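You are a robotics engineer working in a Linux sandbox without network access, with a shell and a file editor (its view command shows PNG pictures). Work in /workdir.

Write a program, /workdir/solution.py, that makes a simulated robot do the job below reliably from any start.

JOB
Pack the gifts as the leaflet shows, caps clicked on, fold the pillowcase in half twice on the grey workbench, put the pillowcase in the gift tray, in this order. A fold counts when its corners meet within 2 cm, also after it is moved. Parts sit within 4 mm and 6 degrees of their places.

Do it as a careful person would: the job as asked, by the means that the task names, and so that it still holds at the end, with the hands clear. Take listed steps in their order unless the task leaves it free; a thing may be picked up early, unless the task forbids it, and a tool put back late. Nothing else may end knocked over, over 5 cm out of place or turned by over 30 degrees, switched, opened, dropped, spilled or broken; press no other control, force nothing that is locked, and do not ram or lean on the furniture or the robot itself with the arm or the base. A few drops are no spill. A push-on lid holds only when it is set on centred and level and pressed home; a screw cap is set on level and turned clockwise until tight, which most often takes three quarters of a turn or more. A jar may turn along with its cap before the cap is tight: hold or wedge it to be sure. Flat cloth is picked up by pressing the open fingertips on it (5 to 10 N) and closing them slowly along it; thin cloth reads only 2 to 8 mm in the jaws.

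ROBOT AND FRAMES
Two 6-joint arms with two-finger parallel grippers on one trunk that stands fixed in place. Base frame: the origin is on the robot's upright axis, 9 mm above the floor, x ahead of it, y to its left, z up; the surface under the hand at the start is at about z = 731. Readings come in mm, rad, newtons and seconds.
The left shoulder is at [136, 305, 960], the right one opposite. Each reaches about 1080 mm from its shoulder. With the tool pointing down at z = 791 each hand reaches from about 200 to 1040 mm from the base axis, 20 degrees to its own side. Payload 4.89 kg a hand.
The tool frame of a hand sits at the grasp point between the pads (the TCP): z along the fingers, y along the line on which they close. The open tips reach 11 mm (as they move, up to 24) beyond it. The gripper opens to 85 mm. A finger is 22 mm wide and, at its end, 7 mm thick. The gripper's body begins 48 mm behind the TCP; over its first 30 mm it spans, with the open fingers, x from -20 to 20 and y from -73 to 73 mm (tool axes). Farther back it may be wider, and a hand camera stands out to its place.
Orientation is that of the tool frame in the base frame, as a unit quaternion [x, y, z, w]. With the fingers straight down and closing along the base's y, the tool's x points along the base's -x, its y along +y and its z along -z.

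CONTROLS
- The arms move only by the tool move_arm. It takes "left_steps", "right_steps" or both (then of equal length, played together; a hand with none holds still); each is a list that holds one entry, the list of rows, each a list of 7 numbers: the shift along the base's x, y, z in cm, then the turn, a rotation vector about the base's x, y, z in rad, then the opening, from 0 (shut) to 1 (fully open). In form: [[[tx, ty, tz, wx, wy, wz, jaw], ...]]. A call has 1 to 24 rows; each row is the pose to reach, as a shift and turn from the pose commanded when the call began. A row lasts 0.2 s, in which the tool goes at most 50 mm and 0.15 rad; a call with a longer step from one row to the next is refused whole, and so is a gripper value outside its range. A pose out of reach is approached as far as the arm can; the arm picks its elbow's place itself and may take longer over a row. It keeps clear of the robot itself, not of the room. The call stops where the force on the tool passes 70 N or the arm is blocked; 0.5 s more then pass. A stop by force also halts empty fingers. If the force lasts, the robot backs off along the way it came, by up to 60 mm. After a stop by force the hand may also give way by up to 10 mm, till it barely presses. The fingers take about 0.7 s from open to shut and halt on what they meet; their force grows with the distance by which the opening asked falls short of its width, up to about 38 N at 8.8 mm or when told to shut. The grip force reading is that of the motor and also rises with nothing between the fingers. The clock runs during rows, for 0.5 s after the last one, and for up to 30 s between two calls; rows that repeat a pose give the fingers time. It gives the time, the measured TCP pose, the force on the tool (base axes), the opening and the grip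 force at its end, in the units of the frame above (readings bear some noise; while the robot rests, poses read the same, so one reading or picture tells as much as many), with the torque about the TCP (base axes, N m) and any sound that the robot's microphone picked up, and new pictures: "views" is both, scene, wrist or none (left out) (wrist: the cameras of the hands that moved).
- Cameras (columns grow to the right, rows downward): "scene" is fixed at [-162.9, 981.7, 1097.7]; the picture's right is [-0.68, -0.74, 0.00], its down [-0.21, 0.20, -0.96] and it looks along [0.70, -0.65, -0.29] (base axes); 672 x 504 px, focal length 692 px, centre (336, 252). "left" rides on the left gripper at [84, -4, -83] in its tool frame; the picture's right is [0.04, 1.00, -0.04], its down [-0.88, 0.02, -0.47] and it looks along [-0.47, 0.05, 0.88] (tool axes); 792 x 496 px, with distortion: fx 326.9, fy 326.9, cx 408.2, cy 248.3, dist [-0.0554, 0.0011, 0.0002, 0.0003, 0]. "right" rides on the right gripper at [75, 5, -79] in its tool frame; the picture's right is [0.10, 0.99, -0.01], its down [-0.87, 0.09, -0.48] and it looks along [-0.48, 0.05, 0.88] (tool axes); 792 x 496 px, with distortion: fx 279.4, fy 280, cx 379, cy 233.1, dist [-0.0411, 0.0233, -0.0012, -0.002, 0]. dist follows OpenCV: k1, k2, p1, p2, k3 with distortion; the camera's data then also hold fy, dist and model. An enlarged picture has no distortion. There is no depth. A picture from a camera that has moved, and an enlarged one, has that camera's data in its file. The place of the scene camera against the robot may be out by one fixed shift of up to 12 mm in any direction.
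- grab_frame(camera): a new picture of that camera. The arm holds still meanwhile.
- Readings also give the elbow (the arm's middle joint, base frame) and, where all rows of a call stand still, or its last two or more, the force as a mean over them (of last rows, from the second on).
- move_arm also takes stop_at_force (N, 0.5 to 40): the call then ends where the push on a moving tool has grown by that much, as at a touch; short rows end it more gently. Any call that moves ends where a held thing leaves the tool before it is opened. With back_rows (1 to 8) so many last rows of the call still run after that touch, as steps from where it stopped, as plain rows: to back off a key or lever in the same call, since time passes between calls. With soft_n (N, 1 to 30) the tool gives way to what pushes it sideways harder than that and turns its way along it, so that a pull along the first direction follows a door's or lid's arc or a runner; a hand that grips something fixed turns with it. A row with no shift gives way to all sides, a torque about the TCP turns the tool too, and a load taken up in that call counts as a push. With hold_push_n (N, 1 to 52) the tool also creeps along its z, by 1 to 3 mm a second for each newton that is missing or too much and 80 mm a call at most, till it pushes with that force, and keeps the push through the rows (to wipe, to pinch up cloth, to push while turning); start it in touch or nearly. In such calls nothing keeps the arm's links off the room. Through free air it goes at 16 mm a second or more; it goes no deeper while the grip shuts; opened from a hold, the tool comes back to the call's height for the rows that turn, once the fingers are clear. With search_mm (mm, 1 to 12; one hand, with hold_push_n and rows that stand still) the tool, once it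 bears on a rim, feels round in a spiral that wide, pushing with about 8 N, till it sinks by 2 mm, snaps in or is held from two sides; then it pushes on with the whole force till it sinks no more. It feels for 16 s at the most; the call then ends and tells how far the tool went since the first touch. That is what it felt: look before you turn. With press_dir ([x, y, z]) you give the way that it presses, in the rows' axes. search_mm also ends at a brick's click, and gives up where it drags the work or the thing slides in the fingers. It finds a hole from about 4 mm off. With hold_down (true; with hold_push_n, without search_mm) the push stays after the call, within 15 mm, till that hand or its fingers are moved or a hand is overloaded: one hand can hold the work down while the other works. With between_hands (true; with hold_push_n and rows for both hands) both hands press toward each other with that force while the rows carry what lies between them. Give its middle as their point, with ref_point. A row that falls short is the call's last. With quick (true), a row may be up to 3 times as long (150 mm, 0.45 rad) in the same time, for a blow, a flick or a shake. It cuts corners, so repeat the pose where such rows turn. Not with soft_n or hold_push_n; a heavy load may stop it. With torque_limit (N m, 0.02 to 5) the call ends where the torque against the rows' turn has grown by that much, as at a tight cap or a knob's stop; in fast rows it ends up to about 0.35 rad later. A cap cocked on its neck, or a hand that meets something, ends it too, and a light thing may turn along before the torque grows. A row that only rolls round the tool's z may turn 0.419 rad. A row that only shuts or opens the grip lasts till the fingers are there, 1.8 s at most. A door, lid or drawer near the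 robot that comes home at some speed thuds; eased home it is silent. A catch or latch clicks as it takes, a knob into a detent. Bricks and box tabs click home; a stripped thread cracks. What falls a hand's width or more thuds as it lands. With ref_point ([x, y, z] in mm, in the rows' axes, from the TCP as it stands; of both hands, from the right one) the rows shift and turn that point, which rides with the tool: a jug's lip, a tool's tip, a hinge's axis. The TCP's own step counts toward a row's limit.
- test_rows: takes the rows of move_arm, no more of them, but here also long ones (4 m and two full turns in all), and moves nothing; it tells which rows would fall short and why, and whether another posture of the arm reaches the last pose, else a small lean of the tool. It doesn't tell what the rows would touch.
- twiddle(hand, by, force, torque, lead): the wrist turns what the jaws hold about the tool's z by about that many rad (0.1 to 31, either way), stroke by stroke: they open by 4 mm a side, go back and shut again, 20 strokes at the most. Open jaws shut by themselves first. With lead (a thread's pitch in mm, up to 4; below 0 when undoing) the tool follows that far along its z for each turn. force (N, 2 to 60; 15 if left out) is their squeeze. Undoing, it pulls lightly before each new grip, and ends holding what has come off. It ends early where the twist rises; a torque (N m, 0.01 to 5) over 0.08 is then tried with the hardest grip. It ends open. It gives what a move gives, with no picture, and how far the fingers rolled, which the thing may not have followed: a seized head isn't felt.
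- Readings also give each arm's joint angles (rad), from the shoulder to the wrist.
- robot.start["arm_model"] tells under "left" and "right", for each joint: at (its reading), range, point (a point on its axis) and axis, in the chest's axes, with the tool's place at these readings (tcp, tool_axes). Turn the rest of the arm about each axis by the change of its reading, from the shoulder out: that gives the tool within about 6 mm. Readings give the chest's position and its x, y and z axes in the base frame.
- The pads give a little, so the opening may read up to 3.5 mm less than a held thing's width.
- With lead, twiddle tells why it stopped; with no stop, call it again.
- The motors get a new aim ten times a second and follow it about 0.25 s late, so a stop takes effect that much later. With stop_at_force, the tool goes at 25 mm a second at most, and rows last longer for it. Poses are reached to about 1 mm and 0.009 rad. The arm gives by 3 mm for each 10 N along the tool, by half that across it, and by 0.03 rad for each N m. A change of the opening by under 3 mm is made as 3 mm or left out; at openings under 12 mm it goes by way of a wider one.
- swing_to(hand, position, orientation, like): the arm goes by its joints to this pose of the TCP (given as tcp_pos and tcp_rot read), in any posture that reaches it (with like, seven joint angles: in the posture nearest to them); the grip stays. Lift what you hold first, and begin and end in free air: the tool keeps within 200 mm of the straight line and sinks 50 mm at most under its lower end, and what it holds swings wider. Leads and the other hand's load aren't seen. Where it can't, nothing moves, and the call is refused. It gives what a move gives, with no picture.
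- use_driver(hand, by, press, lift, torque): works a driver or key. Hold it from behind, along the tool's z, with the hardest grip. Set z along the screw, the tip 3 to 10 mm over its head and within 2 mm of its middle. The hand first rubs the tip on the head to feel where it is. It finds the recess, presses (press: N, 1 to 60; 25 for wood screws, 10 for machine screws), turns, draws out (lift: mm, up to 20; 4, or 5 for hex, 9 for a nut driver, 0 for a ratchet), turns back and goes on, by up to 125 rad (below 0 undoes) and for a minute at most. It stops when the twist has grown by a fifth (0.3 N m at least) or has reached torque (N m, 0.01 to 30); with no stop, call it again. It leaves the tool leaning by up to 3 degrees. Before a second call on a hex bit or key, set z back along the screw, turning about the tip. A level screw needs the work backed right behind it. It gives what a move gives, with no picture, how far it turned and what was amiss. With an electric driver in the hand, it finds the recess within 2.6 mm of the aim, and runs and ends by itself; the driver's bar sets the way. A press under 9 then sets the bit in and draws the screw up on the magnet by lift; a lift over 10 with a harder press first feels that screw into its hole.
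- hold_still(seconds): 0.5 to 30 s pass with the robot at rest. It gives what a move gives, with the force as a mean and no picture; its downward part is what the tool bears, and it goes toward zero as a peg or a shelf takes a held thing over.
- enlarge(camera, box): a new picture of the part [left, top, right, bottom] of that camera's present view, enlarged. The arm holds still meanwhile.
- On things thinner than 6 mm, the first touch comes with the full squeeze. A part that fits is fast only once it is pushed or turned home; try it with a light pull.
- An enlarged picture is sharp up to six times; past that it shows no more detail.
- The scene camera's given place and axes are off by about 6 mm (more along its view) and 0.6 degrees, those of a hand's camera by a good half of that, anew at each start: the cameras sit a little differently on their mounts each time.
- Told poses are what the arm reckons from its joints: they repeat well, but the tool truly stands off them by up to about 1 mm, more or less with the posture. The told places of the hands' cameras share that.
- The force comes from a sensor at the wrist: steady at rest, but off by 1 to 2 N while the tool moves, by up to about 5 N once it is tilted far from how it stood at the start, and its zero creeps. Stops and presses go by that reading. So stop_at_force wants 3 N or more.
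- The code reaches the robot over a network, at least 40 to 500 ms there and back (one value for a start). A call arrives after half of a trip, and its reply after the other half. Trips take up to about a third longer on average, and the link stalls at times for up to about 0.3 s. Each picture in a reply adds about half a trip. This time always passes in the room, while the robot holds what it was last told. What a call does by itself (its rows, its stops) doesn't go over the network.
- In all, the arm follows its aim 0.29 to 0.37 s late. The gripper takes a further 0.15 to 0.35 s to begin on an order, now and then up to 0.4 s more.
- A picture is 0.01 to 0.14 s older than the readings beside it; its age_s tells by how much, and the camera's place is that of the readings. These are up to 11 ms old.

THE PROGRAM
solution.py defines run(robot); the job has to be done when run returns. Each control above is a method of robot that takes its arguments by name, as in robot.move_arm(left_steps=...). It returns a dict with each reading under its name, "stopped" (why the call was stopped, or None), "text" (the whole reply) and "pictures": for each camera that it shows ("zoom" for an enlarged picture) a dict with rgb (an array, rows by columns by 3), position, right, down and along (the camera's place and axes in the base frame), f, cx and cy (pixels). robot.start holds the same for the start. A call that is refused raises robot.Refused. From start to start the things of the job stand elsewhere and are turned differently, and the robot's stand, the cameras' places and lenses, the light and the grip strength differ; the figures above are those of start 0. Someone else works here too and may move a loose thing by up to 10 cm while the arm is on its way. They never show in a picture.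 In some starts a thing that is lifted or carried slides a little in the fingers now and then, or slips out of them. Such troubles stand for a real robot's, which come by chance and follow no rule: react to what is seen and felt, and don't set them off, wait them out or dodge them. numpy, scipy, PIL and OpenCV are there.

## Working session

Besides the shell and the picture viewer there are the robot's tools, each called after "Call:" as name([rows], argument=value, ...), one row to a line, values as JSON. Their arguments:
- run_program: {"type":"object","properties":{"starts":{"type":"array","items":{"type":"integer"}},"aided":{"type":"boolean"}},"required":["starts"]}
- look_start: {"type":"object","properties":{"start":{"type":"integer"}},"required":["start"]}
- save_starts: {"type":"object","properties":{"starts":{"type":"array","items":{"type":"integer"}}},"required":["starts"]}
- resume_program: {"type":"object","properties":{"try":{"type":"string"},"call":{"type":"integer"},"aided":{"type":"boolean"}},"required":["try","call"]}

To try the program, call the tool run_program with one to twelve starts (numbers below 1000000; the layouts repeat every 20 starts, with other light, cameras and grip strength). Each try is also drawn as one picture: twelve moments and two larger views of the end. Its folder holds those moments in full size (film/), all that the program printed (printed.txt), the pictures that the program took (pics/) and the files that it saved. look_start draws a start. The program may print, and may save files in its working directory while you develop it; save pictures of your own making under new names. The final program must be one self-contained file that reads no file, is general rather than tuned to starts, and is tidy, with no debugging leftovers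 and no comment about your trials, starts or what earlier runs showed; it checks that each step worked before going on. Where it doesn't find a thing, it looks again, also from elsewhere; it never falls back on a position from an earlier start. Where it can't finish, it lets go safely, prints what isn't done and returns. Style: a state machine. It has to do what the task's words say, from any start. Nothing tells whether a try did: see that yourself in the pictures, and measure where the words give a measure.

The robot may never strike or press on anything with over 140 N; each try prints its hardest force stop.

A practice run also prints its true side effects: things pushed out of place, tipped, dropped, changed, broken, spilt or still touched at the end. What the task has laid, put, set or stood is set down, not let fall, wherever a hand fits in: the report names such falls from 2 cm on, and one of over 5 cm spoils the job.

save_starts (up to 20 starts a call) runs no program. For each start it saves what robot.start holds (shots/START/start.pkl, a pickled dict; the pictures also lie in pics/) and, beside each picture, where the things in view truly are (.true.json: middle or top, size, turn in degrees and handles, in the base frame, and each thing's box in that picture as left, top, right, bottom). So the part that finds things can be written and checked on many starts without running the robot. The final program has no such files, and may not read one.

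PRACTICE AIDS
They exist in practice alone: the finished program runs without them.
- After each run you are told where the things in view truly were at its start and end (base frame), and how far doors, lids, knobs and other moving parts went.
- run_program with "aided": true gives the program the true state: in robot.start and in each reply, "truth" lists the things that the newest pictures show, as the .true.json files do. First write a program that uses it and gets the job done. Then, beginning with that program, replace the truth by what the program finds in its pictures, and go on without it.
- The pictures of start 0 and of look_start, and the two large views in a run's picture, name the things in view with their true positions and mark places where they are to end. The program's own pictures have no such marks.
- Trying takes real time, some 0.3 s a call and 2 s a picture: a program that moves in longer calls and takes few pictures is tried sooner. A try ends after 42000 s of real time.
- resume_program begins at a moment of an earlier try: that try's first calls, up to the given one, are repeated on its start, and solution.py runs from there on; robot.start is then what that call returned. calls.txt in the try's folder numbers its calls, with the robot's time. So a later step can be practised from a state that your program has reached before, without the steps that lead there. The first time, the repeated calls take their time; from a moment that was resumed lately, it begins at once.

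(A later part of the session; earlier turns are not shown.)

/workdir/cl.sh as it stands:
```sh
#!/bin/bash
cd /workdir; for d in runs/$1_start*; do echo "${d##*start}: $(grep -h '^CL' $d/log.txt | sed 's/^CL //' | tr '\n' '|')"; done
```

Call:
run_program(starts=[0,1,3,4,5,8,10,11,13,14,15,17], aided=true)

```text
start 0: the program ran to its end; ended at 86 s after 34 calls; force stops 0; side effects: none; picture: runs/038_start0/film.png
truly, at the start (base frame, mm): pillow mist bottle middle [692.0, 629.0, 791.0], turned -49.0 degrees; sleep balm jar middle [500.0, 507.0, 761.0], turned 4.0 degrees; lavender oil bottle middle [606.0, 560.0, 779.0], turned 139.0 degrees; white spray cap middle [718.0, 522.0, 753.0], turned -111.0 degrees; balm lid middle [599.0, 443.0, 747.0], turned 126.0 degrees; pillowcase middle [688.0, 191.0, 731.0], its own corners [[452.0, 298.0, 732.0], [520.0, 4.0, 732.0], [914.0, 90.0, 733.0], [846.0, 383.0, 732.0]], 100% lying open; grey workbench top [865.0, 203.0, 731.0], turned -76.0 degrees; gift tray top [715.0, -178.0, 735.0], turned -76.0 degrees; small gift board middle [616.0, 522.0, 735.0], turned -65.0 degrees
truly, at the end (base frame, mm): pillow mist bottle middle [692.0, 629.0, 791.0], turned -49.0 degrees; sleep balm jar middle [500.0, 507.0, 761.0], turned 4.0 degrees; lavender oil bottle middle [606.0, 560.0, 779.0], turned 139.0 degrees; white spray cap middle [718.0, 522.0, 753.0], turned -111.0 degrees; balm lid middle [599.0, 443.0, 747.0], turned 126.0 degrees; pillowcase middle [703.0, -176.0, 745.0], its own corners [[798.0, -241.0, 737.0], [796.0, -234.0, 736.0], [783.0, -254.0, 736.0], [784.0, -240.0, 740.0]], 21% lying open; grey workbench top [865.0, 203.0, 731.0], turned -76.0 degrees; gift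 tray top [715.0, -178.0, 735.0], turned -76.0 degrees; gift tray middle [753.0, -169.0, 751.0], turned -76.0 degrees

start 1: the program ran to its end; ended at 85 s after 34 calls; force stops 0; side effects: none; picture: runs/038_start1/film.png
truly, at the start (base frame, mm): pillow mist bottle middle [639.0, 324.0, 788.0], turned 152.0 degrees; sleep balm jar middle [489.0, 311.0, 761.0], turned -63.0 degrees; lavender oil bottle middle [625.0, 209.0, 777.0], turned -41.0 degrees; white spray cap middle [753.0, 229.0, 753.0], turned 15.0 degrees; balm lid middle [709.0, 295.0, 747.0], turned -1.0 degrees; pillowcase middle [638.0, -65.0, 732.0], its own corners [[434.0, 94.0, 732.0], [431.0, -208.0, 732.0], [833.0, -218.0, 733.0], [837.0, 84.0, 732.0]], 100% lying open; grey workbench top [812.0, -96.0, 731.0], turned -90.0 degrees; gift tray top [579.0, -430.0, 735.0], turned -90.0 degrees; small gift board middle [622.0, 269.0, 735.0], turned -110.0 degrees; gift tray middle [616.0, -430.0, 750.0], turned -90.0 degrees; gift set leaflet middle [1009.0, -68.0, 858.0], turned -85.0 degrees
truly, at the end (base frame, mm): pillow mist bottle middle [639.0, 324.0, 788.0], turned 152.0 degrees; sleep balm jar middle [489.0, 311.0, 761.0], turned -63.0 degrees; lavender oil bottle middle [625.0, 209.0, 777.0], turned -41.0 degrees; white spray cap middle [753.0, 229.0, 753.0], turned 15.0 degrees; balm lid middle [709.0, 295.0, 747.0], turned -1.0 degrees; pillowcase middle [578.0, -421.0, 743.0], its own corners [[655.0, -513.0, 736.0], [633.0, -518.0, 737.0], [631.0, -515.0, 736.0], [641.0, -517.0, 740.0]], 24% lying open; grey workbench top [812.0, -96.0, 731.0], turned -90.0 degrees; gift tray top [579.0, -429.0, 735.0], turned -90.0 degrees; gift tray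 middle [616.0, -429.0, 750.0], turned -90.0 degrees

start 3: the program ran to its end; ended at 98 s after 34 calls; force stops 0; side effects: none; picture: runs/038_start3/film.png
truly, at the start (base frame, mm): pillow mist bottle middle [657.0, 317.0, 798.0], turned -26.0 degrees; sleep balm jar middle [437.0, 303.0, 767.0], turned 163.0 degrees; lavender oil bottle middle [507.0, 359.0, 786.0], turned -45.0 degrees; white spray cap middle [639.0, 359.0, 758.0], turned -110.0 degrees; balm lid middle [490.0, 230.0, 752.0], turned 162.0 degrees; pillowcase middle [558.0, -12.0, 737.0], its own corners [[353.0, 146.0, 737.0], [351.0, -156.0, 737.0], [754.0, -163.0, 738.0], [756.0, 138.0, 737.0]], 100% lying open; grey workbench top [732.0, -41.0, 736.0], turned -90.0 degrees; gift tray top [497.0, -377.0, 740.0], turned -90.0 degrees; small gift board middle [562.0, 317.0, 740.0], turned -63.0 degrees; gift tray middle [539.0, -377.0, 757.0], turned -90.0 degrees
truly, at the end (base frame, mm): pillow mist bottle middle [657.0, 317.0, 798.0], turned -26.0 degrees; sleep balm jar middle [437.0, 303.0, 767.0], turned 163.0 degrees; lavender oil bottle middle [507.0, 359.0, 786.0], turned -45.0 degrees; white spray cap middle [639.0, 359.0, 758.0], turned -110.0 degrees; balm lid middle [490.0, 230.0, 752.0], turned 162.0 degrees; pillowcase middle [480.0, -381.0, 750.0], its own corners [[551.0, -471.0, 744.0], [541.0, -470.0, 743.0], [541.0, -472.0, 741.0], [541.0, -467.0, 746.0]], 21% lying open; grey workbench top [732.0, -41.0, 736.0], turned -90.0 degrees; gift tray top [497.0, -377.0, 740.0], turned -90.0 degrees; gift tray middle [539.0, -377.0, 757.0], turned -90.0 degrees

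start 4: the program ran to its end; ended at 96 s after 39 calls; force stops 0; side effects: none; picture: runs/038_start4/film.png
truly, at the start (base frame, mm): pillow mist bottle middle [480.0, 418.0, 795.0], turned -55.0 degrees; sleep balm jar middle [420.0, 324.0, 759.0], turned -165.0 degrees; lavender oil bottle middle [671.0, 408.0, 784.0], turned -78.0 degrees; white spray cap middle [567.0, 419.0, 759.0], turned 160.0 degrees; balm lid middle [593.0, 349.0, 754.0], turned -82.0 degrees; pillowcase middle [576.0, 43.0, 738.0], its own corners [[369.0, 198.0, 739.0], [372.0, -104.0, 739.0], [774.0, -105.0, 740.0], [772.0, 196.0, 739.0]], 100% lying open; grey workbench top [751.0, 16.0, 738.0], turned -89.0 degrees; gift tray top [525.0, -323.0, 742.0], turned -89.0 degrees; gift tray middle [562.0, -323.0, 757.0], turned -89.0 degrees; small gift board middle [555.0, 390.0, 742.0], turned -106.0 degrees; gift set leaflet middle [945.0, 4.0, 875.0], turned -80.0 degrees
truly, at the end (base frame, mm): pillow mist bottle middle [480.0, 418.0, 795.0], turned -55.0 degrees; sleep balm jar middle [420.0, 324.0, 759.0], turned -165.0 degrees; lavender oil bottle middle [671.0, 408.0, 784.0], turned -78.0 degrees; white spray cap middle [567.0, 419.0, 759.0], turned 160.0 degrees; balm lid middle [593.0, 349.0, 754.0], turned -82.0 degrees; pillowcase middle [521.0, -312.0, 752.0], its own corners [[601.0, -401.0, 743.0], [590.0, -393.0, 744.0], [586.0, -401.0, 742.0], [589.0, -406.0, 748.0]], 22% lying open; grey workbench top [751.0, 16.0, 738.0], turned -89.0 degrees; gift tray top [523.0, -320.0, 742.0], turned -90.0 degrees; gift tray middle [561.0, -320.0, 757.0], turned -90.0 degrees

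start 5: the program ran to its end; ended at 99 s after 34 calls; force stops 0; side effects: none; picture: runs/038_start5/film.png
truly, at the start (base frame, mm): pillow mist bottle middle [761.0, 227.0, 813.0], turned 27.0 degrees; sleep balm jar middle [575.0, 310.0, 781.0], turned -104.0 degrees; lavender oil bottle middle [538.0, 277.0, 800.0], turned -2.0 degrees; white spray cap middle [668.0, 425.0, 762.0], turned -10.0 degrees; balm lid middle [750.0, 346.0, 765.0], turned -46.0 degrees; pillowcase middle [643.0, -9.0, 749.0], its own corners [[462.0, 176.0, 749.0], [418.0, -122.0, 749.0], [815.0, -187.0, 751.0], [860.0, 111.0, 749.0]], 100% lying open; grey workbench top [811.0, -63.0, 748.0], turned -98.0 degrees; gift tray top [529.0, -362.0, 753.0], turned -98.0 degrees; small gift board middle [652.0, 311.0, 752.0], turned -101.0 degrees; gift tray middle [572.0, -368.0, 770.0], turned -98.0 degrees
truly, at the end (base frame, mm): pillow mist bottle middle [761.0, 227.0, 813.0], turned 27.0 degrees; sleep balm jar middle [575.0, 310.0, 781.0], turned -104.0 degrees; lavender oil bottle middle [538.0, 277.0, 800.0], turned -2.0 degrees; white spray cap middle [668.0, 425.0, 762.0], turned -10.0 degrees; balm lid middle [750.0, 346.0, 765.0], turned -46.0 degrees; pillowcase middle [531.0, -362.0, 759.0], its own corners [[594.0, -463.0, 758.0], [590.0, -463.0, 756.0], [572.0, -455.0, 753.0], [582.0, -464.0, 761.0]], 24% lying open; grey workbench top [811.0, -63.0, 748.0], turned -98.0 degrees; gift tray top [529.0, -362.0, 753.0], turned -98.0 degrees; gift tray middle [572.0, -368.0, 770.0], turned -98.0 degrees

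start 8: the program ran to its end; ended at 84 s after 34 calls; force stops 0; side effects: none; picture: runs/038_start8/film.png
truly, at the start (base frame, mm): pillow mist bottle middle [598.0, 461.0, 810.0], turned 132.0 degrees; sleep balm jar middle [416.0, 514.0, 777.0], turned -55.0 degrees; lavender oil bottle middle [451.0, 429.0, 798.0], turned -88.0 degrees; white spray cap middle [553.0, 418.0, 772.0], turned -125.0 degrees; balm lid middle [656.0, 378.0, 766.0], turned 75.0 degrees; pillowcase middle [612.0, 130.0, 750.0], its own corners [[399.0, 278.0, 750.0], [412.0, -23.0, 750.0], [815.0, -11.0, 752.0], [802.0, 290.0, 750.0]], 100% lying open; grey workbench top [787.0, 110.0, 750.0], turned -87.0 degrees; gift tray top [570.0, -237.0, 753.0], turned -87.0 degrees; small gift board middle [560.0, 448.0, 754.0], turned -95.0 degrees; gift tray middle [610.0, -235.0, 769.0], turned -87.0 degrees
truly, at the end (base frame, mm): pillow mist bottle middle [598.0, 461.0, 810.0], turned 132.0 degrees; sleep balm jar middle [416.0, 514.0, 777.0], turned -55.0 degrees; lavender oil bottle middle [451.0, 429.0, 798.0], turned -88.0 degrees; white spray cap middle [553.0, 418.0, 772.0], turned -125.0 degrees; balm lid middle [656.0, 378.0, 766.0], turned 75.0 degrees; pillowcase middle [558.0, -236.0, 762.0], its own corners [[641.0, -323.0, 755.0], [633.0, -324.0, 754.0], [610.0, -327.0, 754.0], [628.0, -326.0, 761.0]], 24% lying open; grey workbench top [787.0, 110.0, 750.0], turned -87.0 degrees; gift tray top [570.0, -237.0, 753.0], turned -87.0 degrees; gift tray middle [610.0, -235.0, 769.0], turned -87.0 degrees

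start 10: the program ran to its end; ended at 80 s after 34 calls; force stops 0; side effects: gt case is still touched; picture: runs/038_start10/film.png
truly, at the start (base frame, mm): pillow mist bottle middle [697.0, 281.0, 799.0], turned 156.0 degrees; sleep balm jar middle [488.0, 337.0, 768.0], turned 90.0 degrees; lavender oil bottle middle [733.0, 214.0, 787.0], turned -3.0 degrees; white spray cap middle [728.0, 346.0, 762.0], turned -174.0 degrees; balm lid middle [611.0, 272.0, 756.0], turned -81.0 degrees; pillowcase middle [609.0, -26.0, 741.0], its own corners [[428.0, 158.0, 741.0], [385.0, -140.0, 741.0], [783.0, -202.0, 743.0], [826.0, 96.0, 741.0]], 100% lying open; grey workbench top [778.0, -79.0, 740.0], turned -98.0 degrees; gift tray top [501.0, -380.0, 744.0], turned -98.0 degrees; small gift board middle [634.0, 313.0, 744.0], turned -109.0 degrees; gift tray middle [540.0, -385.0, 760.0], turned -98.0 degrees
truly, at the end (base frame, mm): pillow mist bottle middle [697.0, 281.0, 799.0], turned 156.0 degrees; sleep balm jar middle [488.0, 337.0, 768.0], turned 90.0 degrees; lavender oil bottle middle [733.0, 214.0, 787.0], turned -3.0 degrees; white spray cap middle [728.0, 346.0, 762.0], turned -174.0 degrees; balm lid middle [611.0, 272.0, 756.0], turned -81.0 degrees; pillowcase middle [519.0, -375.0, 755.0], its own corners [[582.0, -470.0, 752.0], [552.0, -472.0, 745.0], [550.0, -474.0, 746.0], [563.0, -479.0, 767.0]], 24% lying open; grey workbench top [778.0, -79.0, 740.0], turned -98.0 degrees; gift tray top [501.0, -380.0, 744.0], turned -98.0 degrees; gift tray middle [540.0, -385.0, 760.0], turned -98.0 degrees

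start 11: the program ran to its end; ended at 89 s after 34 calls; force stops 0; side effects: none; picture: runs/038_start11/film.png
truly, at the start (base frame, mm): pillow mist bottle middle [687.0, 474.0, 788.0], turned 19.0 degrees; sleep balm jar middle [471.0, 454.0, 760.0], turned -93.0 degrees; lavender oil bottle middle [604.0, 486.0, 777.0], turned 39.0 degrees; white spray cap middle [451.0, 379.0, 752.0], turned -112.0 degrees; balm lid middle [565.0, 427.0, 747.0], turned -178.0 degrees; pillowcase middle [686.0, 133.0, 731.0], its own corners [[451.0, 242.0, 731.0], [515.0, -52.0, 731.0], [910.0, 28.0, 733.0], [846.0, 323.0, 731.0]], 100% lying open; grey workbench top [862.0, 142.0, 731.0], turned -77.0 degrees; gift tray top [709.0, -236.0, 734.0], turned -77.0 degrees; small gift board middle [577.0, 457.0, 735.0], turned -77.0 degrees; gift tray middle [746.0, -228.0, 749.0], turned -77.0 degrees
truly, at the end (base frame, mm): pillow mist bottle middle [687.0, 474.0, 788.0], turned 19.0 degrees; sleep balm jar middle [471.0, 454.0, 760.0], turned -93.0 degrees; lavender oil bottle middle [604.0, 486.0, 777.0], turned 39.0 degrees; white spray cap middle [451.0, 379.0, 752.0], turned -112.0 degrees; balm lid middle [565.0, 427.0, 747.0], turned -178.0 degrees; pillowcase middle [716.0, -227.0, 743.0], its own corners [[811.0, -294.0, 742.0], [803.0, -306.0, 737.0], [787.0, -313.0, 735.0], [796.0, -302.0, 756.0]], 24% lying open; grey workbench top [862.0, 142.0, 731.0], turned -77.0 degrees; gift tray top [709.0, -236.0, 734.0], turned -77.0 degrees; gift tray middle [746.0, -228.0, 749.0], turned -77.0 degrees

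start 13: the program ran to its end; ended at 88 s after 34 calls; force stops 0; side effects: none; picture: runs/038_start13/film.png
truly, at the start (base frame, mm): pillow mist bottle middle [616.0, 467.0, 796.0], turned 94.0 degrees; sleep balm jar middle [378.0, 436.0, 765.0], turned -8.0 degrees; lavender oil bottle middle [450.0, 527.0, 784.0], turned -128.0 degrees; white spray cap middle [457.0, 462.0, 756.0], turned -153.0 degrees; balm lid middle [496.0, 393.0, 746.0], turned -2.0 degrees; pillowcase middle [614.0, 148.0, 734.0], its own corners [[378.0, 253.0, 734.0], [448.0, -41.0, 734.0], [841.0, 48.0, 735.0], [771.0, 341.0, 734.0]], 100% lying open; grey workbench top [791.0, 161.0, 733.0], turned -76.0 degrees; gift tray top [641.0, -221.0, 737.0], turned -76.0 degrees; small gift board middle [493.0, 489.0, 737.0], turned -68.0 degrees; gift tray middle [682.0, -211.0, 754.0], turned -76.0 degrees
truly, at the end (base frame, mm): pillow mist bottle middle [616.0, 467.0, 796.0], turned 94.0 degrees; sleep balm jar middle [378.0, 436.0, 765.0], turned -8.0 degrees; lavender oil bottle middle [450.0, 527.0, 784.0], turned -128.0 degrees; white spray cap middle [457.0, 462.0, 756.0], turned -153.0 degrees; balm lid middle [496.0, 393.0, 746.0], turned -2.0 degrees; pillowcase middle [656.0, -213.0, 744.0], its own corners [[745.0, -289.0, 744.0], [703.0, -279.0, 738.0], [705.0, -292.0, 740.0], [723.0, -302.0, 748.0]], 25% lying open; grey workbench top [791.0, 161.0, 733.0], turned -76.0 degrees; gift tray top [641.0, -221.0, 737.0], turned -76.0 degrees; gift tray middle [682.0, -211.0, 754.0], turned -76.0 degrees

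start 14: the program ran to its end; ended at 81 s after 34 calls; force stops 0; side effects: none; picture: runs/038_start14/film.png
truly, at the start (base frame, mm): pillow mist bottle middle [717.0, 475.0, 809.0], turned 6.0 degrees; sleep balm jar middle [439.0, 389.0, 776.0], turned 74.0 degrees; lavender oil bottle middle [626.0, 459.0, 797.0], turned 33.0 degrees; white spray cap middle [514.0, 507.0, 772.0], turned -22.0 degrees; balm lid middle [444.0, 532.0, 766.0], turned -106.0 degrees; pillowcase middle [692.0, 160.0, 750.0], its own corners [[456.0, 266.0, 750.0], [524.0, -27.0, 750.0], [917.0, 59.0, 752.0], [849.0, 353.0, 750.0]], 100% lying open; grey workbench top [868.0, 172.0, 750.0], turned -76.0 degrees; gift tray top [720.0, -208.0, 753.0], turned -76.0 degrees; small gift board middle [574.0, 502.0, 754.0], turned -77.0 degrees; gift tray middle [758.0, -199.0, 769.0], turned -76.0 degrees
truly, at the end (base frame, mm): pillow mist bottle middle [717.0, 475.0, 809.0], turned 6.0 degrees; sleep balm jar middle [439.0, 389.0, 776.0], turned 74.0 degrees; lavender oil bottle middle [626.0, 459.0, 797.0], turned 33.0 degrees; white spray cap middle [514.0, 507.0, 772.0], turned -22.0 degrees; balm lid middle [444.0, 532.0, 766.0], turned -106.0 degrees; pillowcase middle [706.0, -204.0, 763.0], its own corners [[805.0, -278.0, 754.0], [785.0, -276.0, 755.0], [780.0, -288.0, 754.0], [791.0, -280.0, 760.0]], 23% lying open; grey workbench top [868.0, 172.0, 750.0], turned -76.0 degrees; gift tray top [720.0, -208.0, 753.0], turned -76.0 degrees; gift tray middle [758.0, -199.0, 769.0], turned -76.0 degrees

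start 15: the program ran to its end; ended at 86 s after 34 calls; force stops 0; side effects: none; picture: runs/038_start15/film.png
truly, at the start (base frame, mm): pillow mist bottle middle [499.0, 318.0, 779.0], turned 36.0 degrees; sleep balm jar middle [786.0, 440.0, 751.0], turned -68.0 degrees; lavender oil bottle middle [582.0, 460.0, 776.0], turned -146.0 degrees; white spray cap middle [630.0, 378.0, 752.0], turned -155.0 degrees; balm lid middle [707.0, 410.0, 746.0], turned 17.0 degrees; pillowcase middle [627.0, 47.0, 731.0], its own corners [[441.0, 227.0, 731.0], [406.0, -73.0, 731.0], [805.0, -124.0, 733.0], [840.0, 175.0, 731.0]], 100% lying open; grey workbench top [797.0, -1.0, 731.0], turned -96.0 degrees; gift tray top [531.0, -309.0, 734.0], turned -96.0 degrees; small gift board middle [637.0, 389.0, 735.0], turned -109.0 degrees; gift tray middle [567.0, -313.0, 749.0], turned -96.0 degrees
truly, at the end (base frame, mm): pillow mist bottle middle [499.0, 318.0, 779.0], turned 36.0 degrees; sleep balm jar middle [786.0, 440.0, 751.0], turned -68.0 degrees; lavender oil bottle middle [582.0, 460.0, 776.0], turned -146.0 degrees; white spray cap middle [630.0, 378.0, 752.0], turned -155.0 degrees; balm lid middle [707.0, 410.0, 746.0], turned 17.0 degrees; pillowcase middle [541.0, -295.0, 745.0], its own corners [[606.0, -393.0, 750.0], [590.0, -372.0, 735.0], [568.0, -389.0, 736.0], [589.0, -395.0, 751.0]], 24% lying open; grey workbench top [797.0, -1.0, 731.0], turned -96.0 degrees; gift tray top [529.0, -304.0, 734.0], turned -97.0 degrees; gift tray middle [566.0, -308.0, 749.0], turned -97.0 degrees

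start 17: the program ran to its end; ended at 85 s after 34 calls; force stops 0; side effects: none; picture: runs/038_start17/film.png
truly, at the start (base frame, mm): pillow mist bottle middle [664.0, 523.0, 754.0], turned 122.0 degrees; sleep balm jar middle [415.0, 399.0, 766.0], turned 150.0 degrees; lavender oil bottle middle [636.0, 381.0, 776.0], turned 119.0 degrees; white spray cap middle [501.0, 461.0, 758.0], turned 21.0 degrees; balm lid middle [451.0, 310.0, 751.0], turned -104.0 degrees; pillowcase middle [603.0, 79.0, 735.0], its own corners [[378.0, 207.0, 736.0], [419.0, -92.0, 736.0], [818.0, -43.0, 737.0], [778.0, 256.0, 736.0]], 100% lying open; grey workbench top [780.0, 75.0, 735.0], turned -82.0 degrees; gift tray top [594.0, -291.0, 739.0], turned -82.0 degrees; small gift board middle [494.0, 405.0, 739.0], turned -60.0 degrees; gift tray middle [635.0, -285.0, 755.0], turned -82.0 degrees; gift set leaflet middle [1017.0, -106.0, 862.0], turned -73.0 degrees
truly, at the end (base frame, mm): pillow mist bottle middle [664.0, 523.0, 754.0], turned 122.0 degrees; sleep balm jar middle [415.0, 399.0, 766.0], turned 150.0 degrees; lavender oil bottle middle [636.0, 381.0, 776.0], turned 119.0 degrees; white spray cap middle [501.0, 461.0, 758.0], turned 21.0 degrees; balm lid middle [451.0, 310.0, 751.0], turned -104.0 degrees; pillowcase middle [595.0, -284.0, 748.0], its own corners [[685.0, -354.0, 760.0], [683.0, -370.0, 746.0], [665.0, -377.0, 740.0], [671.0, -361.0, 762.0]], 26% lying open; grey workbench top [780.0, 75.0, 735.0], turned -82.0 degrees; gift tray top [594.0, -291.0, 739.0], turned -82.0 degrees; gift tray middle [635.0, -285.0, 755.0], turned -82.0 degrees
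```

```bash
cd /workdir && ./cl.sh 038
```

```text
0: 10 -2 0.35|pleat L5 D12 j4/3 g38/38|m29 f2 16,0 14,-6 7,7 z5 h25 a25 G16|j12/4|m104|down 13,4 13,-3 -4,13 z5 h53 a17 G24|tray 13,4 13,-3 -4,13 z4 h44 a21 G24|s1.00|
1: 0 -8 0.5|pleat L-3 D8 j4/4 g41/8|m29 f2 14,-2 7,1 -2,6 z5 h37 a26 G18|j6/3|m68|down 16,-5 -5,1 -8,-2 z4 h49 a20 G24|tray 14,-4 -8,1 -10,-2 z4 h37 a24 G24|s0.94|
10: 0 -2 0.5|pleat L-3 D9 j4/3 g19/33|m30 f2 13,-2 8,1 2,4 z7 h34 a26 G14|j10/4|m4|down 17,-13 -12,-5 -14,-3 z24 h46 a23 G33|tray 18,-12 -12,-5 -14,-3 z22 h43 a24 G33|s0.98|
11: 0 -8 0.35|pleat L-4 D12 j4/3 g43/16|m30 f2 13,0 3,7 -1,13 z7 h36 a27 G20|j4/4|m104|down 16,-4 7,7 -9,9 z23 h54 a21 G30|tray 16,-4 6,5 -11,9 z21 h53 a24 G31|s0.95|
13: 10 -2 0.5|pleat L-5 D7 j5/3 g4/20|m29 f2 12,-2 6,7 -2,10 z7 h28 a26 G19|j4/5|m104|down 24,-7 -14,-27 -15,-14 z10 h43 a24 G44|tray 24,-7 -14,-27 -15,-14 z10 h33 a25 G44|s1.07|
14: 10 -8 0.5|pleat L5 D12 j5/3 g21/21|m30 f2 16,0 8,-8 0,2 z6 h26 a26 G17|j6/5|m104|down 14,1 -5,-5 -13,5 z6 h52 a19 G27|tray 14,1 -5,-5 -13,5 z6 h39 a23 G27|s0.98|
15: 10 scoop 0.5|pleat L-3 D7 j4/4 g40/9|m29 f2 11,-3 6,0 0,7 z7 h34 a27 G15|j8/4|m30|down 18,-5 2,-21 -19,-2 z20 h63 a21 G42|tray 17,-4 -1,-23 -22,-4 z16 h66 a24 G41|s0.93|
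17: 0 scoop 0.5|pleat L-3 D4 j4/3 g8/26|m29 f2 11,-1 6,2 -1,8 z6 h36 a26 G16|j8/10|m104|down 15,-6 9,9 -9,14 z24 h53 a22 G39|tray 15,-5 11,11 -8,15 z22 h43 a26 G36|s1.03|
3: 10 scoop 0.35|pleat L5 D15 j5/4 g25/8|m19 f2 12,2 6,-1 -1,7 z5 h26 a25 G14|j6/10|m54|down 11,4 1,3 3,4 z5 h53 a18 G12|tray 10,4 0,3 0,5 z5 h43 a21 G11|s1.06|
4: 10 -8 0.35|miss|pleat L-5 D7 j4/4 g40/8|m29 f2 11,-3 4,1 -2,10 z6 h31 a27 G18|j6/4|m76|down 13,-6 2,-13 -3,-5 z6 h56 a19 G16|tray 12,-5 1,-13 -3,-5 z6 h48 a22 G15|s0.94|
5: 0 -2 0.35|pleat L-2 D7 j5/3 g34/11|m30 f2 11,-1 6,-5 2,1 z5 h26 a25 G11|j4/3|m59|down 12,-3 8,-2 -11,-8 z8 h46 a21 G24|tray 12,-3 8,-2 -11,-8 z8 h30 a24 G24|s1.09|
8: 0 scoop 0.35|pleat L-5 D6 j4/4 g42/11|m23 f2 14,-1 9,3 1,10 z6 h38 a27 G17|j7/4|m104|down 14,-2 5,-1 -17,1 z7 h58 a19 G31|tray 13,-2 5,-2 -18,0 z7 h28 a24 G31|s1.00|
```

```bash
cd /workdir && wc -l src/*.py dev/h_base.py dev/h_lab.py dev/h_k5.py && cat build.sh && cat src/a_core.py
```

```text
  280 src/a_core.py
  297 src/b_view.py
  388 src/c_find.py
  187 src/d_grip.py
  136 src/e_cloth.py
  302 src/f_pack.py
   39 dev/h_base.py
   87 dev/h_lab.py
   42 dev/h_k5.py
 1758 total
#!/bin/bash
# usage: build.sh harness...
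cd /workdir; rm -rf /tmp/ticket; mkdir -p /tmp/ticket; chmod 777 /tmp/ticket; fs=""; for h in "$@"; do fs="$fs dev/$h.py"; done
cat src/[a-z]_*.py $fs > solution.py; python3 -m pyflakes solution.py 2>/dev/null | grep -v "unable to detect" | head; python3 -c "import ast;ast.parse(open('solution.py').read())"
"""Packs a gift tray, folds a pillowcase twice and lays it in the tray.

Lengths are in mm, angles in rad and forces in N; places are in the robot's base frame.
"""
import itertools
from collections import namedtuple
from enum import Enum, auto
from functools import cached_property

import cv2
import numpy as np
from scipy import ndimage
from scipy.optimize import least_squares
from scipy.spatial import cKDTree
from scipy.spatial.transform import Rotation

HANDS = ("left", "right")
UP = np.array([0.0, 0.0, 1.0])
FULL_OPEN = 85.0
TIP = 24.0                  # how far the shut fingertips reach beyond the TCP
ROW_SHIFT, ROW_TURN, CALL_ROWS = 46.0, 0.14, 24


class Trouble(Exception):
    """A step did not work."""


class Slipped(Trouble):
    """What was held has left the fingers."""


# ---------------------------------------------------------------- geometry

def unit(v):
    return np.asarray(v, float) / np.linalg.norm(v)


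def heading(angle):
    """The level unit vector at this angle from the base's x axis."""
    return np.array([np.cos(angle), np.sin(angle), 0.0])


def bearing(v):
    return float(np.arctan2(v[1], v[0]))


def wrap(angle):
    return (angle + np.pi) % (2 * np.pi) - np.pi


def at_height(point, z):
    return np.array([point[0], point[1], z], float)


def level_distance(a, b):
    return float(np.hypot(a[0] - b[0], a[1] - b[1]))


def pointing_down(yaw, pitch=0.0):
    """Fingers down, the hand camera looking along `yaw`; `pitch` swings the fingertips that way."""
    return Rotation.from_euler("ZY", [yaw, np.pi - pitch])


def tip_reach(opening):
    """How far the fingertips reach beyond the TCP at this opening."""
    link = 57.15
    return TIP - link + np.sqrt(link ** 2 - (opening / 2 - 6) ** 2)


def capsule_gap(first, second):
    """The least distance between two sets of capsules, each (starts, ends, radii)."""
    (a0, a1, ra), (b0, b1, rb) = first, second
    points = (a0[:, None] + np.linspace(0, 1, 12)[:, None] * (a1 - a0)[:, None])[:, :, None]
    along = b1 - b0
    share = np.clip(((points - b0) * along).sum(-1) / np.maximum((along ** 2).sum(-1), 1e-9), 0, 1)
    distance = np.linalg.norm(points - b0 - share[..., None] * along, axis=-1)
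    return float((distance.min(1) - ra[:, None] - rb).min())


def capsules(items):
    return tuple(np.array(column, float) for column in zip(*items))


# ---------------------------------------------------------------- arms

Posture = namedtuple("Posture", "spare roll links")
Step = namedtuple("Step", "pos rot jaw")
TOOL = Step(np.zeros(3), Rotation.identity(), 0.0)
NEAREST_WRIST = 277.0           # how near a wrist can come to the axis of its arm's base
SHELF_CORNER = (168.0, 814.0)   # the front and the top of the shelf that carries the arms


class Arm:
    """Elbow-up inverse kinematics, to tell beforehand what can be reached and how near the arms come."""

    def __init__(self, model, chest):
        points, axes = np.array(model["point"]) + chest, np.array(model["axis"])
        normal = axes[1]

        def in_plane(v):
            return np.linalg.norm(v - (v @ normal) * normal)

        self.base = points[0]
        self.offsets = [(points[k] - points[0]) @ normal for k in (1, 3, 5)]
        self.upper, self.fore = in_plane(points[3] - points[1]), in_plane(points[4] - points[3])
        self.wrist = abs((points[6] - points[5]) @ axes[5])
        self.hand = abs((np.array(model["tcp"]) + chest - points[5]) @ axes[6])
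        self.roll_limit = model["range"][6][1]

    def posture(self, pos, rot):
        """The posture for a TCP pose, with the reach that it leaves spare; None if there is none."""
        x, y, z = rot.as_matrix().T
        wrist = pos - self.hand * z
        radius = level_distance(wrist, self.base)
        if radius < abs(self.offsets[2]) + 60:
            return None
        swing = bearing(wrist - self.base) - np.arcsin(self.offsets[2] / radius)
        out, normal = heading(swing), heading(swing + np.pi / 2)
        if abs(z @ normal) > 0.96:
            return None
        last = unit(np.cross(z, normal))
        knuckle = wrist - self.wrist * last
        far, high = (knuckle - self.base) @ out, (knuckle - self.base)[2]
        span = np.hypot(far, high)
        roll = np.arctan2(np.cross(-last, x) @ z, -last @ x)
        spare = min(self.upper + self.fore - span, radius - NEAREST_WRIST, far - 130, 300 * (self.roll_limit - abs(roll)))
        if spare < 0:
            return None
        rise = np.arctan2(high, far) + np.arccos((span ** 2 + self.upper ** 2 - self.fore ** 2) / (2 * span * self.upper))
        elbow = self.base + self.upper * (np.cos(rise) * out + np.sin(rise) * UP)
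        upper, fore, tool = (offset * normal for offset in self.offsets)
        side = unit(tool)
        links = [(self.base + upper, elbow + upper, 62), (elbow + upper + side * 10, elbow + fore, 62),
                 (elbow + fore, knuckle - tool + fore, 45), (knuckle - tool + fore - side * 15, knuckle + side * 15, 45),
                 (knuckle, wrist, 42), (wrist - z * 15, wrist + z * 150, 42),
                 (pos - z * 55 - y * 45, pos - z * 55 + y * 45, 25), (pos - z * 110 + x * 30, pos - z * 90 + x * 88, 25)]
        starts, ends, radii = links = capsules(links)
        over_shelf = np.maximum(np.stack([starts, ends])[:, 3:, ::2] - SHELF_CORNER, 0)
        spare = min(spare, 3 * (np.linalg.norm(over_shelf, axis=-1) - radii[3:]).min())
        return Posture(spare, roll, links) if spare > 0 else None


def between(start, end, count):
    """`count` even steps from one pose to another, all with the opening of the latter."""
    turn = (end.rot * start.rot.inv()).as_rotvec()
    return [Step(start.pos + (end.pos - start.pos) * s, Rotation.from_rotvec(turn * s) * start.rot, end.jaw)
            for s in np.arange(1, count + 1) / count]


class Rig:
    """The robot's controls, in terms of absolute poses."""

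    def __init__(self, robot):
        self.robot = robot
        self.reading = robot.start
        chest = np.array(robot.start["chest position"])
        self.arms = {hand: Arm(robot.start["arm_model"][hand], chest) for hand in HANDS}
        self.aim = {hand: self.measured(hand)._replace(jaw=min(self.opening(hand), FULL_OPEN)) for hand in HANDS}
        self.unsure = set()         # hands whose commanded pose has been moved by a touch
        self.sounds = []

    def measured(self, hand):
        return Step(np.array(self.reading[hand + "_tcp_pos"]), Rotation.from_quat(self.reading[hand + "_tcp_rot"]),
                    self.opening(hand))

    def opening(self, hand):
        return self.reading[hand + "_opening"]

    def force(self, hand):
        return np.array(self.reading[hand + "_contact_force"])

    def spare_reach(self, hand, pose):
        posture = self.arms[hand].posture(pose.pos, pose.rot)
        return posture.spare if posture else -100.0

    def arm_gap(self, poses):
        postures = [self.arms[hand].posture(pose.pos, pose.rot) for hand, pose in poses.items()]
        return capsule_gap(*(posture.links for posture in postures)) if len(postures) == 2 and all(postures) else np.inf

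    def margin(self, poses, gap=5.0):
        """The least of the spare reach at these poses and of what the arms have to spare beyond a gap between them."""
        return min(*(self.spare_reach(hand, pose) for hand, pose in poses.items()), self.arm_gap(poses) - gap)

    def rows(self, paths, stride):
        """Splits the waypoints of the hands into rows that are played together."""
        rows = {hand: [] for hand in paths}
        last = {hand: self.aim[hand] for hand in paths}
        for goals in zip(*paths.values()):
            goals = dict(zip(paths, goals))
            count = max(max(np.linalg.norm(goal.pos - last[hand].pos) / stride,
                            (goal.rot * last[hand].rot.inv()).magnitude() / ROW_TURN) for hand, goal in goals.items())
            for hand in paths:
                rows[hand] += between(last[hand], goals[hand], max(1, int(np.ceil(count - 0.03))))
            last = goals
        return rows

    def play(self, paths, stride=ROW_SHIFT, **options):
        """Moves the hands through their waypoints; tells whether a touch that was asked for ended the move."""
        feeling = "stop_at_force" in options or "search_mm" in options
        rows_left = np.inf
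        while all(paths.values()):
            rows = self.rows(paths, stride)
            rows_left, rows_before = max(map(len, rows.values())), rows_left
            if rows_left >= rows_before:
                raise Trouble("the arm does not get any farther")
            part = {hand: steps[:CALL_ROWS] for hand, steps in rows.items()}
            paths = {hand: steps[CALL_ROWS:] for hand, steps in rows.items()}
            arguments = {hand + "_steps": [[self.row(hand, step) for step in steps]] for hand, steps in part.items()}
            try:
                self.reading = self.robot.move_arm(**arguments, **options)
            except self.robot.Refused as refusal:
                raise Trouble(f"a move was refused ({refusal})") from refusal
            stopped = self.reading["stopped"]
            self.sounds.append(str(self.reading.get("heard")))
            for hand, steps in part.items():
                self.note_aim(hand, steps[-1], bool(stopped) or "hold_push_n" in options or "soft_n" in options)
            if stopped and "left the tool" in stopped:
                raise Slipped("what was held slipped out of the fingers")
            if stopped and ("blocked" in stopped or not feeling):
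                raise Trouble(stopped)
            if stopped:
                return True
        return False

    def row(self, hand, step):
        start = self.aim[hand]
        return [*((step.pos - start.pos) / 10).tolist(), *(step.rot * start.rot.inv()).as_rotvec().tolist(),
                float(np.clip(step.jaw / FULL_OPEN, 0, 1))]

    def note_aim(self, hand, step, touched):
        """After a touch the commanded pose is only known again once the hand has moved off freely."""
        measured = self.measured(hand)._replace(jaw=step.jaw)
        adrift = touched or hand in self.unsure or np.linalg.norm(measured.pos - step.pos) > 3
        if touched:
            self.unsure.add(hand)
        elif np.linalg.norm(measured.pos - self.aim[hand].pos) > 10:
            self.unsure.discard(hand)
        self.aim[hand] = measured if adrift else step

    def move(self, hand, pos=None, rot=None, jaw=None, **options):
        """A straight move of one hand; what is left out stays as it is."""
        goal = Step(*(now if new is None else new for now, new in zip(self.aim[hand], (pos, rot, jaw))))
        return self.play({hand: [goal]}, **options)

    def shift(self, hands, by, jaw=None, **options):
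        paths = {hand: [Step(self.aim[hand].pos + by, self.aim[hand].rot, self.aim[hand].jaw if jaw is None else jaw)]
                 for hand in hands}
        return self.play(paths, **options)

    def sweep(self, hand, start, goal, count=8):
        """Waypoints from one pose to another that turn the way round that the wrist's range allows."""
        def yaw_and_lean(rot):
            z = rot.apply(UP)
            lean = np.cross(-UP, z)
            lean *= np.arccos(np.clip(-z[2], -1, 1)) / max(np.linalg.norm(lean), 1e-9)
            return bearing((Rotation.from_rotvec(-lean) * rot).apply([-1, 0, 0])), lean

        arm = self.arms[hand]
        (yaw, lean), (end_yaw, end_lean) = yaw_and_lean(start.rot), yaw_and_lean(goal.rot)
        turn = wrap(end_yaw - yaw)
        before, after = arm.posture(start.pos, start.rot), arm.posture(goal.pos, goal.rot)
        if before and after:
            needed = before.roll - after.roll + wrap(bearing(goal.pos - arm.base) - bearing(start.pos - arm.base))
            turn = needed + wrap(turn - needed)
        return [Step(start.pos + (goal.pos - start.pos) * s,
                     Rotation.from_rotvec(lean + (end_lean - lean) * s) * pointing_down(yaw + turn * s), goal.jaw)
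                for s in np.arange(1, count + 1) / count]

    def travel(self, goals, height, stride=ROW_SHIFT):
        """Takes the hands to their goals, crossing over at `height` at least."""
        paths = {}
        for hand, goal in goals.items():
            start = self.aim[hand]
            risen = start._replace(pos=at_height(start.pos, max(start.pos[2], height)))
            above = goal._replace(pos=at_height(goal.pos, max(goal.pos[2], height)))
            paths[hand] = [risen, *self.sweep(hand, risen, above, 4), above, goal, goal]
        for steps in list(zip(*paths.values()))[1:]:
            if self.arm_gap({**self.aim, **dict(zip(paths, steps))}) < min(self.arm_gap(self.aim), 0) - 5:
                raise Trouble("one arm is in the way of the other")
        self.play(paths, stride)
```

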